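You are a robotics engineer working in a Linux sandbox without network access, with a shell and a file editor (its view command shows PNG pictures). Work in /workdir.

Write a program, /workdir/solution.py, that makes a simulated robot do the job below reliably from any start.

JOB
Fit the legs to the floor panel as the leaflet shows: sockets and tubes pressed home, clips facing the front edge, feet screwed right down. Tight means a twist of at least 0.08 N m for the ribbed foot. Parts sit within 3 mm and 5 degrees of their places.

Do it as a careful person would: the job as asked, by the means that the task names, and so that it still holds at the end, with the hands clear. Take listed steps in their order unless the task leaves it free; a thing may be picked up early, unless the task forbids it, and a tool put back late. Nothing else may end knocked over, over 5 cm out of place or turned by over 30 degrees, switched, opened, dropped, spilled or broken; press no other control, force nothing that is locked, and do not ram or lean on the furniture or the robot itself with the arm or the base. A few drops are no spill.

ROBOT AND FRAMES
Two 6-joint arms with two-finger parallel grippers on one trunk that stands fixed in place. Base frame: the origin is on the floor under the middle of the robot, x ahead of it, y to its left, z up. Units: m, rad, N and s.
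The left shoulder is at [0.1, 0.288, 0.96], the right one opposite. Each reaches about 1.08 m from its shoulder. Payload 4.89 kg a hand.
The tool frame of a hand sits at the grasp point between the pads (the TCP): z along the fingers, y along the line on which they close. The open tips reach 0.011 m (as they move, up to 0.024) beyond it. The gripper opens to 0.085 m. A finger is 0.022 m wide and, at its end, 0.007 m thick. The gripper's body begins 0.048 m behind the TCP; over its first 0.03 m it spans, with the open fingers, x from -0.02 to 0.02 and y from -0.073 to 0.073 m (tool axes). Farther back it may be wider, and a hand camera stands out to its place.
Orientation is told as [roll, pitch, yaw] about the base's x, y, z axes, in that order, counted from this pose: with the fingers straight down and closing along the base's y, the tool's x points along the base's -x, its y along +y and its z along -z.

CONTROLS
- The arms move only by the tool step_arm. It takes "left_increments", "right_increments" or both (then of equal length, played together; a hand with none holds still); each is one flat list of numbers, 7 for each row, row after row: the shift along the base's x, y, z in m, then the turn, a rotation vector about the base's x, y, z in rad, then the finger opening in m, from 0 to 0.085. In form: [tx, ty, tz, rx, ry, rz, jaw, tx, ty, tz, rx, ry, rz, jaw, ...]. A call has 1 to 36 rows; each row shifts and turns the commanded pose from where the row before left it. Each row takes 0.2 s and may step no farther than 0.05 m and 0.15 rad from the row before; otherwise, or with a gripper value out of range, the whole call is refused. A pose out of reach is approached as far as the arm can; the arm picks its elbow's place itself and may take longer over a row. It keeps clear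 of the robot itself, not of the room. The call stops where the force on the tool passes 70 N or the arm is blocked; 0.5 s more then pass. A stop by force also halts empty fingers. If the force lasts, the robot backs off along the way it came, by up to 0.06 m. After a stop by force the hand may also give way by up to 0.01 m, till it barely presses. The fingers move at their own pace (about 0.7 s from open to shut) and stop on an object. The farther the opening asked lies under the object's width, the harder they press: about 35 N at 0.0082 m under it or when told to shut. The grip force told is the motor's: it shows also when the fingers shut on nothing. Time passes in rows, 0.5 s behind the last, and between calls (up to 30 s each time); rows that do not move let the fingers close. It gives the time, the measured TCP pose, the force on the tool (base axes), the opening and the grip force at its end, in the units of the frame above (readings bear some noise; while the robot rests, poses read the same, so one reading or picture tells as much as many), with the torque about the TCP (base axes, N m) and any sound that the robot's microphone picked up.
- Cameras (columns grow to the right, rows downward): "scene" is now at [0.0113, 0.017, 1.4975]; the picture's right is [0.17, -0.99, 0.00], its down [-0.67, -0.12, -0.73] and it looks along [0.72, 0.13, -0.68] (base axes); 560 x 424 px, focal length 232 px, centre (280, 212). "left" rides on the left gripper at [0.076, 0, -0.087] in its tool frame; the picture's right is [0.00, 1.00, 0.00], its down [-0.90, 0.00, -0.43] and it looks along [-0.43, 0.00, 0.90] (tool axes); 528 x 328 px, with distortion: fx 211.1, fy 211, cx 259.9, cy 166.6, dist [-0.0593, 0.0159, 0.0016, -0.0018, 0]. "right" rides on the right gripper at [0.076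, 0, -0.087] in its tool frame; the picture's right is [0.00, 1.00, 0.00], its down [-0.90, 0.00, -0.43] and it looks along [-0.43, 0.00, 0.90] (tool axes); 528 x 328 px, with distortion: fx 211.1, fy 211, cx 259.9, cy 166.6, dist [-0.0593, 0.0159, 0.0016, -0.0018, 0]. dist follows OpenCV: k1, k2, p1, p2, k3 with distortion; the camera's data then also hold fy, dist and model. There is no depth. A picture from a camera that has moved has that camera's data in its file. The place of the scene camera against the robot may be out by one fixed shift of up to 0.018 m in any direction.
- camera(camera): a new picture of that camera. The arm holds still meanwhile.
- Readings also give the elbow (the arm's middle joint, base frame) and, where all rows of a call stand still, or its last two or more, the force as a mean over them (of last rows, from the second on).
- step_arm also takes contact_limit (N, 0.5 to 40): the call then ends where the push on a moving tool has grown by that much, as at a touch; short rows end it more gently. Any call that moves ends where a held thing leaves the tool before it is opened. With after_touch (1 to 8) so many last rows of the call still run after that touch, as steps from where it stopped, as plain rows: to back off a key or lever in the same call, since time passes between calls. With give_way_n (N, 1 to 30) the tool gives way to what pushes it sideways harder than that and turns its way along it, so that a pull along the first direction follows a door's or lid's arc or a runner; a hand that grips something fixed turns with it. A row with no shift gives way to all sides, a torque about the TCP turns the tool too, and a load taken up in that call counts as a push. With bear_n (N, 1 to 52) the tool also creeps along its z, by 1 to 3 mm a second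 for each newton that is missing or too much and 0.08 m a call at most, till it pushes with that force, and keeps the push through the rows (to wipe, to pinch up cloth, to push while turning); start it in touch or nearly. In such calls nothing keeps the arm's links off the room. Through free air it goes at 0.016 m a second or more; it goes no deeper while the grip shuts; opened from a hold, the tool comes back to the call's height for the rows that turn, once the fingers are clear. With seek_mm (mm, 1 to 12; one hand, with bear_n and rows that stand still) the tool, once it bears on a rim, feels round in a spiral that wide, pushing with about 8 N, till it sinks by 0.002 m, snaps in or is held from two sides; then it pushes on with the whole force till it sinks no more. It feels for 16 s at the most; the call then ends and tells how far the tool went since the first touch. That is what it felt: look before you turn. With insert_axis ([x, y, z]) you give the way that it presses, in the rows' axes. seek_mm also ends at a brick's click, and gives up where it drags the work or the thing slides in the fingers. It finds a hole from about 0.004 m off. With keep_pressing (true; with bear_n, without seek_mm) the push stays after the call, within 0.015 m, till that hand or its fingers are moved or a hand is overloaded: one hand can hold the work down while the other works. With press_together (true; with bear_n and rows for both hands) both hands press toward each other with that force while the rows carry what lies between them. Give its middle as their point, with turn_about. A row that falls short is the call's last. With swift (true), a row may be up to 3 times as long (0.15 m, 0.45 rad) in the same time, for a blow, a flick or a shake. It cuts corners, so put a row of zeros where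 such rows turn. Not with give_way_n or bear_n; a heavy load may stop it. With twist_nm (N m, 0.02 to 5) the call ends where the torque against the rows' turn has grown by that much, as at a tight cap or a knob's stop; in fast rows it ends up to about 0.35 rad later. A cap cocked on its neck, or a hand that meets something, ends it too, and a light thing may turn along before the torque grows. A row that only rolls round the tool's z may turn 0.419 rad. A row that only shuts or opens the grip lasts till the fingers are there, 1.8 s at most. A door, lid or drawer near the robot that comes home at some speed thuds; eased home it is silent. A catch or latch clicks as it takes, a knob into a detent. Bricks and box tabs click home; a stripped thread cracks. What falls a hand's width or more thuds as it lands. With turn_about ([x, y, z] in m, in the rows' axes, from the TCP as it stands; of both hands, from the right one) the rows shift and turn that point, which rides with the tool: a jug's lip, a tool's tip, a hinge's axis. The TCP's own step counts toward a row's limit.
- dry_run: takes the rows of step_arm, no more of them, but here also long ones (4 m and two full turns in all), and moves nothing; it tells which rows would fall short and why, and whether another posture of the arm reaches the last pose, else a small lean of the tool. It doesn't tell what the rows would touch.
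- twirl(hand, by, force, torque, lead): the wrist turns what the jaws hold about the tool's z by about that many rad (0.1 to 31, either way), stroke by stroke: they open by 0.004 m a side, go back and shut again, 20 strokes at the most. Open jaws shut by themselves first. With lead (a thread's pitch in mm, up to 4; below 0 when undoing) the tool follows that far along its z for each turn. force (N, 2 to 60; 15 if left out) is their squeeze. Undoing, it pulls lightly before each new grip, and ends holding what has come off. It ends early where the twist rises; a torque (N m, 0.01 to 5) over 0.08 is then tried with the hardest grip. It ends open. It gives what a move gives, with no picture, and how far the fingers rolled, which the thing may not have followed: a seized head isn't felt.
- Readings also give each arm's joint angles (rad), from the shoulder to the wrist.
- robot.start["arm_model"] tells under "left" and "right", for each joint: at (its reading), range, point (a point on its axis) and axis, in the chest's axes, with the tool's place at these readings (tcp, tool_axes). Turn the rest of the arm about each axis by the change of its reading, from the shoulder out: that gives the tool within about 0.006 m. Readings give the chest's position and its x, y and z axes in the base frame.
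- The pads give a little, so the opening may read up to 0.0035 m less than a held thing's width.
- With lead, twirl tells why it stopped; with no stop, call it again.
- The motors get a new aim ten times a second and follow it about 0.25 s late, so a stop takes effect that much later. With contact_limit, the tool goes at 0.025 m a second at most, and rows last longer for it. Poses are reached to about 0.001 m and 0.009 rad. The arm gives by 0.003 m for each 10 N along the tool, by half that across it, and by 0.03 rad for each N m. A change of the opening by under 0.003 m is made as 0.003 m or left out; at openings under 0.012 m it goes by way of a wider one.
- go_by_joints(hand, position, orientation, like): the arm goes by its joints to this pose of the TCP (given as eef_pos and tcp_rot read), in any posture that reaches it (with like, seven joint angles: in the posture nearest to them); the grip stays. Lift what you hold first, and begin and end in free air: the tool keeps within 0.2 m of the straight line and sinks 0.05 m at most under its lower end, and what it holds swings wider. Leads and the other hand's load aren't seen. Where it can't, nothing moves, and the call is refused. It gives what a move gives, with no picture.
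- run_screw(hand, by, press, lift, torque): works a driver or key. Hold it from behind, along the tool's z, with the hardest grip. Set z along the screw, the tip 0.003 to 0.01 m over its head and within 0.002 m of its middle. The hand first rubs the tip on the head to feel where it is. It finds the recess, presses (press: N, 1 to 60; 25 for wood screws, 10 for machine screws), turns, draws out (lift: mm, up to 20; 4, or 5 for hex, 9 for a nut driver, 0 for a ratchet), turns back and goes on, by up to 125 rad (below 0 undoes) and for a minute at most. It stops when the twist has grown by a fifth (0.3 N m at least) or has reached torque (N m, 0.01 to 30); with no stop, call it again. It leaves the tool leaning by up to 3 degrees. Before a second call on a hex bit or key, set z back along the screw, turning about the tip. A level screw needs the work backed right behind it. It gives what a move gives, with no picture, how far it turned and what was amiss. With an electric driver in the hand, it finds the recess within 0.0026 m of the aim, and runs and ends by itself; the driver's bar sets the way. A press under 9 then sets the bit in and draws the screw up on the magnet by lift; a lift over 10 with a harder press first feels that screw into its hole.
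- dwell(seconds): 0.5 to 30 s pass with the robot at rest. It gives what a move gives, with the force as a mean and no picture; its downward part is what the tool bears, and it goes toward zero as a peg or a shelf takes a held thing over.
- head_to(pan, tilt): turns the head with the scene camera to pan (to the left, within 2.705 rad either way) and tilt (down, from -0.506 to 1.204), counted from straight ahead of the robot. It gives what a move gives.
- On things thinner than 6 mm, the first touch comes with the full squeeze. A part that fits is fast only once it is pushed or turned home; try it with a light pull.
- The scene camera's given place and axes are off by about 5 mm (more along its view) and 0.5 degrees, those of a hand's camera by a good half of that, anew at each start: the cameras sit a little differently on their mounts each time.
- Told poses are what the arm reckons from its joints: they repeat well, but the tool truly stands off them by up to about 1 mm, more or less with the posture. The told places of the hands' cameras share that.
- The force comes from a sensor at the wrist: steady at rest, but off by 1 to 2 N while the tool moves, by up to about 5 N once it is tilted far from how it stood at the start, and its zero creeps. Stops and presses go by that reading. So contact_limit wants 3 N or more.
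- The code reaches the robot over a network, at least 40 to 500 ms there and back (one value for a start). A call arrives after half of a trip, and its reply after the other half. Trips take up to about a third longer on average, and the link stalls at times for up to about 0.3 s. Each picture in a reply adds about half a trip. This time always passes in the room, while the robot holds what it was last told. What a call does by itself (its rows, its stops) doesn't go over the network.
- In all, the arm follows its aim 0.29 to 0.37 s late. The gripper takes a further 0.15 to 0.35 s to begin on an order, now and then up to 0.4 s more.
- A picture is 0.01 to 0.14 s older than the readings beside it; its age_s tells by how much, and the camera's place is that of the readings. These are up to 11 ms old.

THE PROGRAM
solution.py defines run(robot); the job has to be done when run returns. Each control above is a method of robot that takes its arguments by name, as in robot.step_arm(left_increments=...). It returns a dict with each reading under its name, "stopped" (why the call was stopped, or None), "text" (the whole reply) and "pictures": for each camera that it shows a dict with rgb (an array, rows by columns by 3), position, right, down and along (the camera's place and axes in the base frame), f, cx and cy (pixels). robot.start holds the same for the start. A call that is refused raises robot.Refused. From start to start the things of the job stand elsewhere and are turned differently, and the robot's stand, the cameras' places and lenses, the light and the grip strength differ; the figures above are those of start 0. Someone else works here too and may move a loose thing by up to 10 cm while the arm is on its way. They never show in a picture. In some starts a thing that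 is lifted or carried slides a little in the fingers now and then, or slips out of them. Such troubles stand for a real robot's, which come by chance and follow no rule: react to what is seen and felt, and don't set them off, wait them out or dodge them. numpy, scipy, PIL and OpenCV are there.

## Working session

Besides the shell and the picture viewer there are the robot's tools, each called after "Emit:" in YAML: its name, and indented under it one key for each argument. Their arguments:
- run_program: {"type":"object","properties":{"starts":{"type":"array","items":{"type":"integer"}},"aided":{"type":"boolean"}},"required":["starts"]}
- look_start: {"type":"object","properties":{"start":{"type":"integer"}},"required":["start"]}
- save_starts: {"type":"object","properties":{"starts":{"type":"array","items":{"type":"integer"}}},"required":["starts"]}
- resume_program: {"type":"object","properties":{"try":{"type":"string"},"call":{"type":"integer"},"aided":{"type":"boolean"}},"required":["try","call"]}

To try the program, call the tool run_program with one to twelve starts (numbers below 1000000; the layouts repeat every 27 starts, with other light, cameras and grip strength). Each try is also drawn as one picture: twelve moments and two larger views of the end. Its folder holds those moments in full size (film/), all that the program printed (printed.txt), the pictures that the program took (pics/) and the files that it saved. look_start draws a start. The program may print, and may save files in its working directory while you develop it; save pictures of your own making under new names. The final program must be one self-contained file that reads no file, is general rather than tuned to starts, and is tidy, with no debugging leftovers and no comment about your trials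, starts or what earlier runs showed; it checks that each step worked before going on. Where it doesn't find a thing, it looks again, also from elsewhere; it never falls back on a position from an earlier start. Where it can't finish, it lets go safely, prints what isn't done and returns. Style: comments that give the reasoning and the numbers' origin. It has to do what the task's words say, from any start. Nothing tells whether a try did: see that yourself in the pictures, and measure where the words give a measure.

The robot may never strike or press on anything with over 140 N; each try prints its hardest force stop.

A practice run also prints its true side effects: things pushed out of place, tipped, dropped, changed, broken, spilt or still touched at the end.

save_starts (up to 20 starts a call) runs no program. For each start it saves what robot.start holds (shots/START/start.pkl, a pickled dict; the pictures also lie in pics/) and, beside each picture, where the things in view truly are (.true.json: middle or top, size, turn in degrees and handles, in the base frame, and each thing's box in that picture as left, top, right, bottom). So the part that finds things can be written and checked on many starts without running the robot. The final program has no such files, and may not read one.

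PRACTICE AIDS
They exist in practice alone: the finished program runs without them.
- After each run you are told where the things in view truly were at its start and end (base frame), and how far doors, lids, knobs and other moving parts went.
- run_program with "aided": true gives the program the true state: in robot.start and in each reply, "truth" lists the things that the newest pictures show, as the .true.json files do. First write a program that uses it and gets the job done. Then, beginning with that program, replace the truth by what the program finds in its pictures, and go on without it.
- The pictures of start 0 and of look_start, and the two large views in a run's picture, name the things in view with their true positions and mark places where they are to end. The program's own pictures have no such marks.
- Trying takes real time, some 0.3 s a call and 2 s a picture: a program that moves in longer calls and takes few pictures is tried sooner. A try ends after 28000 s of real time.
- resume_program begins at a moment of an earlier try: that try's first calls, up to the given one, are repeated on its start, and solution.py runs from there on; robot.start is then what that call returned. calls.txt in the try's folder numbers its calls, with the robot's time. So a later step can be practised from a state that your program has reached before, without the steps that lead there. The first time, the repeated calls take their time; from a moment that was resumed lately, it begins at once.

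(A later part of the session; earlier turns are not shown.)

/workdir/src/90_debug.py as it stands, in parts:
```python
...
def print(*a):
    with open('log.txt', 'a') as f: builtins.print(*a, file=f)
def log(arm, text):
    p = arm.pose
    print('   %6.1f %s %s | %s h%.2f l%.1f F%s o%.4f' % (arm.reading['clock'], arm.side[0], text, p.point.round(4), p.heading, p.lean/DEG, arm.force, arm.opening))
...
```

Emit:
run_program:
  starts: [7,10,11,12,13,14,15,16]
  aided: true

```text
start 7: the program ran to its end; ended at 862 s after 412 calls; force stops 0; side effects: none; picture: runs/035_start7/film.png
truly, at the start (base frame, m): plinth clip middle [0.913, 0.548, 0.766], turned -90.0 degrees; plinth clip middle [0.935, -0.225, 0.766], turned -146.0 degrees; leg socket middle [0.727, 0.432, 0.771], turned -90.0 degrees; leg tube middle [0.896, 0.38, 0.768], turned -83.0 degrees; ribbed foot middle [0.82, 0.432, 0.778], turned -90.0 degrees; leg socket middle [0.727, 0.527, 0.771], turned -90.0 degrees; leg tube middle [0.915, 0.475, 0.804], turned -90.0 degrees; ribbed foot middle [0.82, 0.527, 0.778], turned -90.0 degrees; leg socket middle [0.727, -0.092, 0.771], turned -90.0 degrees; leg tube middle [0.915, -0.07, 0.804], turned -90.0 degrees; ribbed foot middle [0.82, -0.092, 0.778], turned -90.0 degrees; leg socket middle [0.727, -0.187, 0.771], turned -90.0 degrees; leg tube middle [0.915, -0.135, 0.804], turned -90.0 degrees; ribbed foot middle [0.82, -0.187, 0.778], turned -90.0 degrees
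truly, at the end (base frame, m): plinth clip middle [0.913, 0.548, 0.766], turned -90.0 degrees; plinth clip middle [0.743, 0.036, 0.81], turned -93.0 degrees; leg socket middle [0.89, 0.305, 0.778], turned -100.0 degrees; leg tube middle [0.896, 0.38, 0.768], turned -83.0 degrees; ribbed foot middle [0.89, 0.305, 0.881], turned -92.0 degrees; leg socket middle [0.75, 0.305, 0.778], turned -107.0 degrees; leg tube middle [0.89, 0.305, 0.827], turned -102.0 degrees; ribbed foot middle [0.82, 0.527, 0.778], turned -90.0 degrees; leg socket middle [0.89, 0.035, 0.778], turned -78.0 degrees; leg tube middle [0.89, 0.035, 0.827], turned -125.0 degrees; ribbed foot middle [0.89, 0.035, 0.881], turned -75.0 degrees; leg socket middle [0.75, 0.035, 0.778], turned -76.0 degrees; leg tube middle [0.75, 0.035, 0.827], turned -81.0 degrees; ribbed foot middle [0.75, 0.035, 0.881], turned -69.0 degrees
truly, parts that move: laser bracket slides from 0 (shut) to 160 (open) mm: -0 at the start, -0 to -0 on the way, -0 at the end; laser pole crank turns from 0 (shut) to 2880 (open) degrees: -0 at the start, -0 to -0 on the way, -0 at the end

start 10: the program ran to its end; ended at 1030 s after 506 calls; force stops 0; side effects: none; picture: runs/035_start10/film.png
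truly, at the start (base frame, m): plinth clip middle [0.913, 0.548, 0.766], turned -90.0 degrees; plinth clip middle [0.913, -0.208, 0.766], turned -90.0 degrees; leg socket middle [0.727, 0.432, 0.771], turned -90.0 degrees; leg tube middle [0.915, 0.41, 0.804], turned -90.0 degrees; ribbed foot middle [0.82, 0.432, 0.778], turned -90.0 degrees; leg socket middle [0.727, 0.527, 0.771], turned -90.0 degrees; leg tube middle [0.915, 0.475, 0.804], turned -90.0 degrees; ribbed foot middle [0.82, 0.527, 0.778], turned -90.0 degrees; leg socket middle [0.727, -0.092, 0.771], turned -90.0 degrees; leg tube middle [0.915, -0.07, 0.804], turned -90.0 degrees; ribbed foot middle [0.82, -0.092, 0.778], turned -90.0 degrees; leg socket middle [0.727, -0.187, 0.771], turned -90.0 degrees; leg tube middle [0.915, -0.135, 0.804], turned -90.0 degrees; ribbed foot middle [0.82, -0.187, 0.778], turned -90.0 degrees
truly, at the end (base frame, m): plinth clip middle [0.743, 0.305, 0.81], turned -85.0 degrees; plinth clip middle [0.742, 0.036, 0.81], turned -90.0 degrees; leg socket middle [0.889, 0.306, 0.778], turned -100.0 degrees; leg tube middle [0.889, 0.305, 0.827], turned -129.0 degrees; ribbed foot middle [0.889, 0.305, 0.881], turned -98.0 degrees; leg socket middle [0.749, 0.306, 0.778], turned -107.0 degrees; leg tube middle [0.749, 0.306, 0.827], turned -103.0 degrees; ribbed foot middle [0.749, 0.306, 0.881], turned -103.0 degrees; leg socket middle [0.889, 0.036, 0.778], turned -78.0 degrees; leg tube middle [0.889, 0.035, 0.827], turned -127.0 degrees; ribbed foot middle [0.889, 0.035, 0.883], turned 79.0 degrees; leg socket middle [0.749, 0.036, 0.778], turned -80.0 degrees; leg tube middle [0.749, 0.036, 0.827], turned -75.0 degrees; ribbed foot middle [0.749, 0.036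, 0.881], turned -73.0 degrees

start 11: the program ran to its end; ended at 993 s after 489 calls; force stops 0; side effects: none; picture: runs/035_start11/film.png
truly, at the start (base frame, m): plinth clip middle [0.913, 0.548, 0.766], turned -90.0 degrees; plinth clip middle [0.913, -0.208, 0.766], turned -90.0 degrees; leg socket middle [0.727, 0.432, 0.771], turned -90.0 degrees; leg tube middle [0.915, 0.41, 0.804], turned -90.0 degrees; ribbed foot middle [0.82, 0.432, 0.778], turned -90.0 degrees; leg socket middle [0.727, 0.527, 0.771], turned -90.0 degrees; leg tube middle [0.915, 0.475, 0.804], turned -90.0 degrees; ribbed foot middle [0.82, 0.527, 0.778], turned -90.0 degrees; leg socket middle [0.727, -0.092, 0.771], turned -90.0 degrees; leg tube middle [0.915, -0.07, 0.804], turned -90.0 degrees; ribbed foot middle [0.82, -0.092, 0.778], turned -90.0 degrees; leg socket middle [0.727, -0.187, 0.771], turned -90.0 degrees; leg tube middle [0.915, -0.135, 0.804], turned -90.0 degrees; ribbed foot middle [0.82, -0.187, 0.778], turned -90.0 degrees; unit floor panel middle [0.82, 0.17, 0.761], turned -90.0 degrees; leg kit board middle [0.815, 0.17, 0.758], turned -90.0 degrees
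truly, at the end (base frame, m): plinth clip middle [0.743, 0.305, 0.81], turned -88.0 degrees; plinth clip middle [0.744, 0.035, 0.81], turned -87.0 degrees; leg socket middle [0.89, 0.306, 0.778], turned -102.0 degrees; leg tube middle [0.89, 0.306, 0.827], turned -129.0 degrees; ribbed foot middle [0.89, 0.306, 0.881], turned -95.0 degrees; leg socket middle [0.75, 0.305, 0.778], turned -107.0 degrees; leg tube middle [0.75, 0.305, 0.827], turned 148.0 degrees; ribbed foot middle [0.75, 0.305, 0.881], turned 166.0 degrees; leg socket middle [0.89, 0.036, 0.778], turned -77.0 degrees; leg tube middle [0.89, 0.036, 0.827], turned -123.0 degrees; ribbed foot middle [0.89, 0.036, 0.881], turned -80.0 degrees; leg socket middle [0.75, 0.035, 0.778], turned -76.0 degrees; leg tube middle [0.75, 0.035, 0.827], turned -81.0 degrees; ribbed foot middle [0.75, 0.035, 0.881], turned -69.0 degrees

start 12: the program ran to its end; ended at 991 s after 466 calls; force stops 0; side effects: none; picture: runs/035_start12/film.png
truly, at the start (base frame, m): plinth clip middle [0.913, 0.548, 0.766], turned -90.0 degrees; plinth clip middle [0.927, -0.194, 0.766], turned -90.0 degrees; leg socket middle [0.727, 0.432, 0.771], turned -90.0 degrees; leg tube middle [0.915, 0.41, 0.804], turned -90.0 degrees; ribbed foot middle [0.82, 0.432, 0.778], turned -90.0 degrees; leg socket middle [0.727, 0.527, 0.771], turned -90.0 degrees; leg tube middle [0.915, 0.475, 0.804], turned -90.0 degrees; ribbed foot middle [0.82, 0.527, 0.778], turned -90.0 degrees; leg socket middle [0.727, -0.092, 0.771], turned -90.0 degrees; leg tube middle [0.915, -0.07, 0.804], turned -90.0 degrees; ribbed foot middle [0.82, -0.092, 0.778], turned -90.0 degrees; leg socket middle [0.727, -0.187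, 0.771], turned -90.0 degrees; leg tube middle [0.915, -0.135, 0.804], turned -90.0 degrees; ribbed foot middle [0.82, -0.187, 0.778], turned -90.0 degrees; unit floor panel middle [0.82, 0.17, 0.761], turned -90.0 degrees; leg kit board middle [0.815, 0.17, 0.758], turned -90.0 degrees
truly, at the end (base frame, m): plinth clip middle [0.744, 0.305, 0.81], turned -91.0 degrees; plinth clip middle [0.743, 0.035, 0.81], turned -90.0 degrees; leg socket middle [0.89, 0.305, 0.778], turned -100.0 degrees; leg tube middle [0.89, 0.305, 0.827], turned -128.0 degrees; ribbed foot middle [0.89, 0.305, 0.881], turned -99.0 degrees; leg socket middle [0.75, 0.305, 0.778], turned -107.0 degrees; leg tube middle [0.75, 0.305, 0.827], turned -103.0 degrees; ribbed foot middle [0.75, 0.305, 0.881], turned -107.0 degrees; leg socket middle [0.89, 0.035, 0.778], turned -77.0 degrees; leg tube middle [0.89, 0.035, 0.827], turned -125.0 degrees; ribbed foot middle [0.89, 0.035, 0.881], turned -76.0 degrees; leg socket middle [0.75, 0.035, 0.778], turned -76.0 degrees; leg tube middle [0.75, 0.035, 0.827], turned -75.0 degrees; ribbed foot middle [0.75, 0.035, 0.881], turned -74.0 degrees

start 13: the program ran to its end; ended at 1004 s after 505 calls; force stops 0; side effects: none; picture: runs/035_start13/film.png
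truly, at the start (base frame, m): plinth clip middle [0.926, 0.565, 0.766], turned -19.0 degrees; plinth clip middle [0.913, -0.208, 0.766], turned -90.0 degrees; leg socket middle [0.727, 0.432, 0.771], turned -90.0 degrees; leg tube middle [0.915, 0.41, 0.804], turned -90.0 degrees; ribbed foot middle [0.82, 0.432, 0.778], turned -90.0 degrees; leg socket middle [0.727, 0.527, 0.771], turned -90.0 degrees; leg tube middle [0.915, 0.475, 0.804], turned -90.0 degrees; ribbed foot middle [0.82, 0.527, 0.778], turned -90.0 degrees; leg socket middle [0.727, -0.092, 0.771], turned -90.0 degrees; leg tube middle [0.915, -0.07, 0.804], turned -90.0 degrees; ribbed foot middle [0.82, -0.092, 0.778], turned -90.0 degrees; leg socket middle [0.727, -0.187, 0.771], turned -90.0 degrees; leg tube middle [0.915, -0.135, 0.804], turned -90.0 degrees; ribbed foot middle [0.82, -0.187, 0.778], turned -90.0 degrees; unit floor panel middle [0.82, 0.17, 0.761], turned -90.0 degrees; leg kit board middle [0.815, 0.17, 0.758], turned -90.0 degrees
truly, at the end (base frame, m): plinth clip middle [0.742, 0.306, 0.81], turned -87.0 degrees; plinth clip middle [0.743, 0.035, 0.81], turned -88.0 degrees; leg socket middle [0.89, 0.306, 0.778], turned -99.0 degrees; leg tube middle [0.889, 0.306, 0.827], turned -129.0 degrees; ribbed foot middle [0.889, 0.306, 0.881], turned -101.0 degrees; leg socket middle [0.75, 0.306, 0.778], turned -108.0 degrees; leg tube middle [0.75, 0.306, 0.828], turned 164.0 degrees; ribbed foot middle [0.75, 0.306, 0.883], turned -138.0 degrees; leg socket middle [0.89, 0.036, 0.778], turned -77.0 degrees; leg tube middle [0.89, 0.036, 0.827], turned -124.0 degrees; ribbed foot middle [0.89, 0.036, 0.881], turned -62.0 degrees; leg socket middle [0.75, 0.036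, 0.778], turned -76.0 degrees; leg tube middle [0.75, 0.035, 0.827], turned -75.0 degrees; ribbed foot middle [0.75, 0.035, 0.881], turned -74.0 degrees

start 14: the program ran to its end; ended at 1159 s after 526 calls; force stops 0; side effects: none; picture: runs/035_start14/film.png
truly, at the start (base frame, m): plinth clip middle [0.93, 0.57, 0.766], turned 10.0 degrees; plinth clip middle [0.923, -0.231, 0.766], turned -130.0 degrees; leg socket middle [0.727, 0.432, 0.771], turned -90.0 degrees; leg tube middle [0.915, 0.41, 0.804], turned -90.0 degrees; ribbed foot middle [0.82, 0.432, 0.778], turned -90.0 degrees; leg socket middle [0.727, 0.527, 0.771], turned -90.0 degrees; leg tube middle [0.915, 0.475, 0.804], turned -90.0 degrees; ribbed foot middle [0.82, 0.527, 0.778], turned -90.0 degrees; leg socket middle [0.727, -0.092, 0.771], turned -90.0 degrees; leg tube middle [0.915, -0.07, 0.804], turned -90.0 degrees; ribbed foot middle [0.82, -0.092, 0.778], turned -90.0 degrees; leg socket middle [0.727, -0.187, 0.771], turned -90.0 degrees; leg tube middle [0.915, -0.135, 0.804], turned -90.0 degrees; ribbed foot middle [0.82, -0.187, 0.778], turned -90.0 degrees; unit floor panel middle [0.82, 0.17, 0.761], turned -90.0 degrees; leg kit board middle [0.815, 0.17, 0.758], turned -90.0 degrees
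truly, at the end (base frame, m): plinth clip middle [0.743, 0.305, 0.81], turned -96.0 degrees; plinth clip middle [0.743, 0.035, 0.81], turned -91.0 degrees; leg socket middle [0.89, 0.305, 0.778], turned -100.0 degrees; leg tube middle [0.89, 0.306, 0.827], turned -134.0 degrees; ribbed foot middle [0.89, 0.306, 0.881], turned -104.0 degrees; leg socket middle [0.75, 0.305, 0.778], turned -107.0 degrees; leg tube middle [0.75, 0.305, 0.827], turned -104.0 degrees; ribbed foot middle [0.75, 0.305, 0.881], turned -108.0 degrees; leg socket middle [0.89, 0.035, 0.778], turned -77.0 degrees; leg tube middle [0.89, 0.035, 0.827], turned -126.0 degrees; ribbed foot middle [0.89, 0.035, 0.881], turned -83.0 degrees; leg socket middle [0.75, 0.035, 0.778], turned -80.0 degrees; leg tube middle [0.75, 0.035, 0.828], turned -109.0 degrees; ribbed foot middle [0.75, 0.035, 0.883], turned -82.0 degrees
truly, parts that move: laser bracket slides from 0 (shut) to 160 (open) mm: -0 at the start, -0 to -0 on the way, -0 at the end; laser pole crank turns from 0 (shut) to 2880 (open) degrees: -0 at the start, -0 to -0 on the way, -0 at the end

start 15: the program ran to its end; ended at 1006 s after 483 calls; force stops 0; side effects: none; picture: runs/035_start15/film.png
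truly, at the start (base frame, m): plinth clip middle [0.913, 0.598, 0.766], turned -90.0 degrees; plinth clip middle [0.913, -0.158, 0.766], turned -90.0 degrees; leg socket middle [0.727, 0.482, 0.771], turned -90.0 degrees; leg tube middle [0.915, 0.46, 0.804], turned -90.0 degrees; ribbed foot middle [0.82, 0.482, 0.778], turned -90.0 degrees; leg socket middle [0.727, 0.577, 0.771], turned -90.0 degrees; leg tube middle [0.915, 0.525, 0.804], turned -90.0 degrees; ribbed foot middle [0.82, 0.577, 0.778], turned -90.0 degrees; leg socket middle [0.727, -0.042, 0.771], turned -90.0 degrees; leg tube middle [0.915, -0.02, 0.804], turned -90.0 degrees; ribbed foot middle [0.82, -0.042, 0.778], turned -90.0 degrees; leg socket middle [0.727, -0.137, 0.771], turned -90.0 degrees; leg tube middle [0.915, -0.085, 0.804], turned -90.0 degrees; ribbed foot middle [0.82, -0.137, 0.778], turned -90.0 degrees
truly, at the end (base frame, m): plinth clip middle [0.744, 0.356, 0.81], turned -90.0 degrees; plinth clip middle [0.744, 0.086, 0.81], turned -90.0 degrees; leg socket middle [0.89, 0.356, 0.778], turned -100.0 degrees; leg tube middle [0.89, 0.356, 0.827], turned -121.0 degrees; ribbed foot middle [0.89, 0.356, 0.881], turned -95.0 degrees; leg socket middle [0.75, 0.356, 0.778], turned -108.0 degrees; leg tube middle [0.75, 0.356, 0.827], turned -104.0 degrees; ribbed foot middle [0.75, 0.356, 0.881], turned -108.0 degrees; leg socket middle [0.891, 0.086, 0.778], turned -78.0 degrees; leg tube middle [0.89, 0.086, 0.827], turned -76.0 degrees; ribbed foot middle [0.89, 0.086, 0.881], turned -82.0 degrees; leg socket middle [0.751, 0.086, 0.778], turned -77.0 degrees; leg tube middle [0.751, 0.086, 0.827], turned -75.0 degrees; ribbed foot middle [0.751, 0.086, 0.881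], turned -75.0 degrees

start 16: the program ran to its end; ended at 969 s after 483 calls; force stops 0; side effects: none; picture: runs/035_start16/film.png
truly, at the start (base frame, m): plinth clip middle [0.913, 0.548, 0.766], turned -90.0 degrees; plinth clip middle [0.913, -0.208, 0.766], turned -90.0 degrees; leg socket middle [0.727, 0.432, 0.771], turned -90.0 degrees; leg tube middle [0.915, 0.41, 0.804], turned -90.0 degrees; ribbed foot middle [0.82, 0.432, 0.778], turned -90.0 degrees; leg socket middle [0.727, 0.527, 0.771], turned -90.0 degrees; leg tube middle [0.915, 0.475, 0.804], turned -90.0 degrees; ribbed foot middle [0.82, 0.527, 0.778], turned -90.0 degrees; leg socket middle [0.727, -0.092, 0.771], turned -90.0 degrees; leg tube middle [0.915, -0.07, 0.804], turned -90.0 degrees; ribbed foot middle [0.82, -0.092, 0.778], turned -90.0 degrees; leg socket middle [0.727, -0.187, 0.771], turned -90.0 degrees; leg tube middle [0.915, -0.135, 0.804], turned -90.0 degrees; ribbed foot middle [0.82, -0.187, 0.778], turned -90.0 degrees; unit floor panel middle [0.82, 0.17, 0.761], turned -90.0 degrees; leg kit board middle [0.815, 0.17, 0.758], turned -90.0 degrees
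truly, at the end (base frame, m): plinth clip middle [0.744, 0.305, 0.81], turned -88.0 degrees; plinth clip middle [0.744, 0.035, 0.81], turned -93.0 degrees; leg socket middle [0.89, 0.305, 0.778], turned -99.0 degrees; leg tube middle [0.89, 0.306, 0.827], turned -129.0 degrees; ribbed foot middle [0.89, 0.306, 0.881], turned -100.0 degrees; leg socket middle [0.75, 0.305, 0.778], turned -108.0 degrees; leg tube middle [0.75, 0.305, 0.827], turned -104.0 degrees; ribbed foot middle [0.75, 0.305, 0.881], turned -106.0 degrees; leg socket middle [0.89, 0.035, 0.778], turned -77.0 degrees; leg tube middle [0.89, 0.035, 0.827], turned -121.0 degrees; ribbed foot middle [0.89, 0.035, 0.881], turned -82.0 degrees; leg socket middle [0.75, 0.035, 0.778], turned -82.0 degrees; leg tube middle [0.75, 0.035, 0.827], turned -75.0 degrees; ribbed foot middle [0.75, 0.035, 0.881], turned -71.0 degrees
```

```bash
cd /workdir; for d in runs/035_*; do echo == $d; grep -E "CHANGED|SLID|TROUBLE|STOP|False|load at|thud|crack|sounds \['|high" $d/log.txt | grep -v -E "touch -?[01]\.|CHANGED \w+ [0-9]+ 0.01[56] .*foot" | cut -c1-170 | sed "s/'snap'/s/g; s/'pop'/p/g; s/ | \[.*//" | awk '!s[substr($0,length($0)-60)]++' | head -12; done
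```

```text
== runs/035_start10
    123.6 l touch 9.4 mm high
    197.6 l touch 9.6 mm high
    669.9 l sounds [p, s, p, s, p, s, p]
    776.6 l sounds [p, s]
   SLID [ 0.00128985 -0.00111046  0.00020608] {'name': 'ribbed foot', 'centre': [0.749, 0.035, 0.963], 'size': [0.054, 0.054, 0.048], 'yaw': -75.0, 'tilt': 0, 'foot_top_z
[('rear right', ['socket', 'tube', 'foot'], False), ('rear left', ['socket', 'tube', 'foot'], True), ('front right', ['socket', 'tube', 'clip', 'foot'], True), ('front le
== runs/035_start11
   SLID [0.00020455 0.00148019 0.00039949] {'name': 'leg socket', 'centre': [0.89, 0.037, 0.848], 'size': [0.058, 0.058, 0.037], 'yaw': -77.0, 'tilt': 0, 'foot_top_z': [0
   SLID [ 3.13647173e-04  1.47761158e-03 -2.30007414e-06] {'name': 'ribbed foot', 'centre': [0.891, 0.306, 0.963], 'size': [0.054, 0.054, 0.048], 'yaw': -99.0, 'tilt': 0,
    728.7 l sounds [p, s]
    965.7 l sounds [p, s, p]
[('rear right', ['socket', 'tube', 'foot'], True), ('rear left', ['socket', 'tube', 'foot'], True), ('front right', ['socket', 'tube', 'clip', 'foot'], True), ('front lef
== runs/035_start12
      [call 172 299.8 STOP stopped in row 4 (left hand): the held thing left the tool; the commanded pose is now the measured one]
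== runs/035_start13
   SLID [7.47185160e-05 1.70115589e-03 9.88775583e-05] {'name': 'leg socket', 'centre': [0.891, 0.306, 0.848], 'size': [0.058, 0.058, 0.037], 'yaw': -99.0, 'tilt': 0, 'fo
   SLID [ 7.01083119e-06  1.83205439e-03 -2.98518820e-04] {'name': 'leg tube', 'centre': [0.75, 0.306, 0.909], 'size': [0.032, 0.032, 0.105], 'yaw': -103.0, 'tilt': 0, 'f
    416.8 l touch 9.2 mm high
    596.7 l sounds [p, s, p, s, p, s, p]
   SLID [-0.00024043  0.00122311  0.00099864] {'name': 'ribbed foot', 'centre': [0.89, 0.307, 0.962], 'size': [0.054, 0.054, 0.048], 'yaw': -99.0, 'tilt': 0, 'foot_top_z'
    712.4 l sounds [p, s, p, s]
    830.3 r sounds [p, s]
    978.0 l sounds [p]
[('rear right', ['socket', 'tube', 'foot'], False), ('rear left', ['socket', 'tube', 'foot'], True), ('front right', ['socket', 'tube', 'clip', 'foot'], True), ('front le
== runs/035_start14
    273.1 r touch 10.9 mm high
    696.6 l sounds [p, s, p, s, p, s]
    831.4 l sounds [p, s, p, s]
    998.3 r sounds [p]
   1129.5 l sounds [p, s]
[('rear right', ['socket', 'tube', 'foot'], True), ('rear left', ['socket', 'tube', 'foot'], True), ('front right', ['socket', 'tube', 'clip', 'foot'], False), ('front le
== runs/035_start15
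     97.2 l touch 9.7 mm high
    129.4 l touch 9.4 mm high
   SLID [-9.00381665e-05  1.53009624e-03  5.02492102e-04] {'name': 'leg socket', 'centre': [0.75, 0.356, 0.848], 'size': [0.058, 0.058, 0.037], 'yaw': -109.0, 'tilt': 0, 
    206.0 l touch 10.8 mm high
   SLID [-0.00100447  0.00113827 -0.0001002 ] {'name': 'plinth clip', 'centre': [0.743, 0.356, 0.953], 'size': [0.044, 0.056, 0.028], 'yaw': -89.0, 'tilt': 0, 'foot_top_z
    631.3 l sounds [p, s]
    737.1 l sounds [p, s]
    855.7 r sounds [p, s]
    977.5 l sounds [p, s]
== runs/035_start16
    223.3 r touch 18.4 mm high
    599.1 l sounds [p, s]
== runs/035_start7
   SLID [0.00085748 0.00092231 0.00089122] {'name': 'leg socket', 'centre': [0.892, 0.037, 0.849], 'size': [0.058, 0.058, 0.037], 'yaw': -78.0, 'tilt': 1, 'foot_top_z': [
     97.3 l touch 2.2 mm high
   SLID [ 0.00127782 -0.00043684  0.00079824] {'name': 'leg socket', 'centre': [0.751, 0.035, 0.849], 'size': [0.058, 0.058, 0.037], 'yaw': -76.0, 'tilt': 1, 'foot_top_z'
    168.9 r touch 2.2 mm high
TROUBLE no tube for the front left leg
   CHANGED clip_near 217 0.0427 {'name': 'plinth clip', 'centre': [0.895, -0.21, 0.766], 'yaw': -146.0, 'tilt': 0, 'foot_top_z': [0.752, 0.78]}
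   CHANGED clip_near 219 0.0068 {'name': 'plinth clip', 'centre': [0.889, -0.207, 0.766], 'yaw': -147.0, 'tilt': 0, 'foot_top_z': [0.752, 0.78]}
    599.4 l sounds [p, s]
    839.1 r sounds [p, s, p]
[('rear right', ['socket', 'tube', 'foot'], True), ('rear left', ['socket', 'tube', 'foot'], True), ('front right', ['socket', 'tube', 'clip', 'foot'], False), ('front le
```

```bash
cd /workdir && python3 - <<'E'
import glob,re
for d in sorted(glob.glob('runs/035_*')):
    L=open(d+'/log.txt').read().split('\n'); out=[]; ph=None; k=0
    for l in L:
        m=re.match(r'^(socket|tube|clip|foot) (\w+) (\w+)',l)
        if m: cur=m.group(1)+' '+m.group(2)[0]+m.group(3)[0]; ph='fetch'; k=0
        for key in ('miss','touch','strokes','top','left','twist','sounds'):
            if re.search(r'^ +[\d.]+ [lr] %s '%key,l):
                ph=key
                if key=='left': k+=1; ph='left%d(%s)'%(k,l.split()[3])
        if "heard" in l and "'pop'" in l: out.append('%s@%s'%(cur,ph))
    print(d[-7:],out)
E
awk '/^foot front left/{f=1} f' runs/035_start13/log.txt | cut -c1-130 | head -24;  awk '/^foot rear right/{f=1} f' runs/035_start10/log.txt | cut -c1-130 | head -34
```

```text
start10 ['foot rr@strokes', 'foot rr@left17(2.1)', 'foot rr@twist', 'foot rr@twist', 'foot rl@left3(5.6)']
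start11 ['foot rl@left1(12.5)', 'foot fl@left1(12.8)', 'foot fl@left3(5.6)']
start12 []
start13 ['foot rr@top', 'foot rr@left12(1.2)', 'foot rr@left14(0.1)', 'foot rr@left14(0.1)', 'foot rl@strokes', 'foot rl@twist', 'foot fr@miss', 'foot fl@touch']
start14 ['foot rr@left5(9.6)', 'foot rr@twist', 'foot rr@twist', 'foot rl@left1(12.4)', 'foot rl@left3(5.8)', 'foot fr@miss', 'foot fl@left6(0.2)']
start15 ['foot rr@twist', 'foot rl@left1(12.5)', 'foot fr@miss', 'foot fl@left3(5.8)']
start16 ['foot rr@left12(1.4)']
_start7 ['foot rr@left13(0.5)', 'foot fr@top', 'foot fr@left6(-0.0)']
foot front left
    840.4 l hover | [0.8206 0.5264 0.8396] h0.32 l-0.1 F[ 0.7 -0.9 -0.7] o0.0748
    850.2 l held [0.5 1.  0.8] tilt 0 dyaw 0.0 | [0.7492 0.3058 0.9802] h0.01 l0.4 F[ 0.6 -0.9 -1.2] o0.0537
    853.0 l miss [-0.2 -0.1 -0.3] | [0.7499 0.306  0.9243] h0.01 l-0.2 F[ 0.2 -0.3 -1. ] o0.0537
    855.9 l touch -0.9 mm high | [0.7493 0.3055 0.9151] h0.01 l-0.2 F[ 0.1 -1.4 -0.7] o0.0537
      [call 453 857.0 heard 'pop']
    857.0 l strokes 0.00 2.84 -2.81 | [0.7493 0.3062 0.9154] h0.01 l-0.2 F[ 0.5 -0.7 -0.9] o0.0659
    866.6 l top 0.5 | [0.75   0.3057 0.933 ] h2.83 l-0.3 F[ 0.6 -0.8  0. ] o0.0365
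    871.7 l left 14.0 sank 2.0 [ 0.  -0.1  5.8] | [0.7498 0.3058 0.931 ] h-2.82 l-0.3 F[ 0.5 -0.8  5.1] o0.0365
    882.2 l left 12.1 sank 1.9 [-0.5 -0.3  6.1] | [0.7496 0.3057 0.9291] h-2.82 l-0.1 F[ 0.  -1.   5.4] o0.0365
    892.8 l left 10.1 sank 2.0 [-0.8  0.1  6.3] | [0.7503 0.3055 0.9271] h-2.82 l-0.3 F[-0.3 -0.6  5.6] o0.0365
    903.3 l left 8.2 sank 1.9 [-0.8 -0.3  6.2] | [0.7496 0.3055 0.9252] h-2.82 l-0.2 F[-0.3 -1.   5.5] o0.0365
    913.9 l left 6.4 sank 1.8 [-0.7 -0.1  6.1] | [0.7496 0.3051 0.9234] h-2.82 l-0.2 F[-0.2 -0.8  5.4] o0.0365
    924.4 l left 4.9 sank 1.5 [-1.4  0.1  6. ] | [0.7502 0.3058 0.9219] h-2.82 l-0.5 F[-0.9 -0.6  5.3] o0.0365
    935.0 l left 2.9 sank 2.0 [-0.9 -0.4  6.3] | [0.7497 0.3056 0.9199] h-2.81 l-0.1 F[-0.4 -1.1  5.6] o0.0365
    945.5 l left 1.1 sank 1.8 [-0.5  0.   5.9] | [0.75   0.3057 0.9181] h-2.81 l-0.3 F[ 0.  -0.7  5.2] o0.0365
    956.0 l left 0.7 sank 0.4 [-0.5 -0.4  4.5] | [0.7498 0.3056 0.9177] h-2.81 l-0.2 F[ 0.  -1.1  3.8] o0.0365
    978.0 l sounds ['pop'] | [0.75   0.3059 0.8981] h0.51 l-0.0 F[ 0.1 -1.  -1.4] o0.0683
   -> [('clip', [0.742, 0.306, 0.81], -87.0, 0), ('socket', [0.75, 0.306, 0.778], -108.0, 0), ('tube', [0.75, 0.306, 0.828], 164.0
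[('rear right', ['socket', 'tube', 'foot'], False), ('rear left', ['socket', 'tube', 'foot'], True), ('front right', ['socket', 't
cpu 6.5005111829999995
foot rear right
    446.1 l hover | [ 0.8196 -0.0922  0.8399] h-0.42 l5.7 F[-0.4 -0.2 -0.9] o0.0743
    455.6 l held [0.2 0.  0. ] tilt 0 dyaw 0.0 | [0.8779 0.0409 0.9796] h-0.26 l6.1 F[-0.3 -1.9 -1.1] o0.0540
    458.5 l miss [-0.2 -0.2 -0.3] | [0.8893 0.036  0.9239] h-0.26 l6.1 F[-0.2 -1.  -0.9] o0.0540
    461.5 l touch -0.3 mm high | [0.8891 0.0356 0.9153] h-0.26 l6.2 F[-0.1 -0.8 -1.1] o0.0540
    463.0 l strokes 0.26 0.67 -1.53 | [0.8891 0.0356 0.9153] h-0.26 l6.2 F[-0.1 -0.6 -0.9] o0.0659
      [call 286 469.8 heard 'pop']
    469.8 l top -0.3 | [0.895  0.0408 0.9346] h0.67 l14.6 F[ 0.  -0.4  0.1] o0.0364
      [call 287 474.4 heard 'snap']
    474.4 l left 14.7 sank 1.3 [ 0.2 -0.8  4.4] | [0.8893 0.028  0.9333] h-1.54 l14.9 F[-0.3 -1.3  3.1] o0.0364
    483.8 l left 14.0 sank 0.7 [ 0.9 -1.1  3.4] | [0.8891 0.0286 0.9326] h-1.53 l14.9 F[ 0.4 -1.6  2.1] o0.0364
    493.3 l left 13.2 sank 0.8 [-0.6 -0.2  4.7] | [0.8892 0.0283 0.9318] h-1.54 l14.9 F[-1.1 -0.7  3.4] o0.0364
    502.8 l left 12.7 sank 0.5 [1.7 0.1 4.3] | [0.8893 0.0286 0.9313] h-1.54 l15.1 F[ 1.2 -0.4  3. ] o0.0364
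    512.2 l left 12.1 sank 0.6 [ 1.3 -1.1  3.9] | [0.8891 0.0283 0.9307] h-1.53 l14.7 F[ 0.8 -1.6  2.6] o0.0364
    521.7 l left 11.3 sank 0.8 [ 0.6 -1.7  4.2] | [0.8891 0.0285 0.9299] h-1.53 l15.0 F[ 0.1 -2.2  2.9] o0.0364
    531.2 l left 11.0 sank 0.3 [0.6 0.1 3.9] | [0.8891 0.0283 0.9296] h-1.54 l14.8 F[ 0.1 -0.4  2.6] o0.0364
    540.6 l left 9.9 sank 1.1 [ 0.8 -0.3  3.3] | [0.8891 0.0285 0.9285] h-1.54 l14.9 F[ 0.3 -0.8  2. ] o0.0364
    550.1 l left 9.1 sank 0.8 [ 0.1 -1.4  3.5] | [0.8893 0.0286 0.9277] h-1.54 l15.2 F[-0.4 -1.9  2.2] o0.0364
    559.6 l left 8.2 sank 0.9 [ 0.9 -0.5  2.9] | [0.8893 0.0284 0.9268] h-1.54 l14.9 F[ 0.4 -1.   1.6] o0.0364
    569.0 l left 6.9 sank 1.3 [ 1.1 -0.1  3.6] | [0.889  0.0288 0.9255] h-1.54 l14.8 F[ 0.6 -0.6  2.3] o0.0364
    578.5 l left 5.9 sank 1.0 [ 0.7 -0.8  4. ] | [0.8893 0.0283 0.9245] h-1.54 l15.0 F[ 0.2 -1.3  2.7] o0.0364
    588.0 l left 5.3 sank 0.6 [ 1.  -0.6  4. ] | [0.8897 0.0283 0.9239] h-1.54 l15.1 F[ 0.5 -1.1  2.7] o0.0364
    597.4 l left 4.6 sank 0.7 [1.8 0.  3.6] | [0.8891 0.0285 0.9232] h-1.54 l14.8 F[ 1.3 -0.5  2.3] o0.0364
    606.9 l left 3.7 sank 0.9 [ 1.  -0.2  3.3] | [0.8892 0.0287 0.9223] h-1.54 l15.1 F[ 0.5 -0.7  2. ] o0.0364
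    616.4 l left 2.8 sank 0.9 [ 1.2 -0.8  4.2] | [0.8891 0.0282 0.9214] h-1.54 l15.2 F[ 0.7 -1.3  2.9] o0.0364
    625.8 l left 2.1 sank 0.7 [ 0.5 -0.2  3.6] | [0.8892 0.0284 0.9207] h-1.54 l14.8 F[ 0.  -0.7  2.3] o0.0364
      [call 327 636.7 heard 'pop']
      [call 328 638.0 heard 'snap']
    642.0 l twist 0.03 | [0.8893 0.0362 0.8984] h0.03 l15.0 F[ 0.7 -1.3 -0.3] o0.0536
    642.9 l twist 0.03 | [0.8893 0.0362 0.8984] h0.00 l15.0 F[ 0.3 -0.9 -1.6] o0.0536
    643.9 l twist 0.03 | [0.8894 0.0361 0.8984] h-0.02 l15.0 F[-0.2 -1.1 -1. ] o0.0536
    644.8 l twist 0.03 | [0.8893 0.0361 0.8983] h-0.06 l15.0 F[-0.3 -1.1 -1.4] o0.0536
    645.7 l twist 0.01 | [0.8893 0.0361 0.8983] h-0.09 l15.0 F[ 0.6 -0.4 -0.7] o0.0536
    646.7 l twist 0.03 | [0.8893 0.0361 0.8983] h-0.12 l15.0 F[ 0.6 -0.8 -1.3] o0.0536
```

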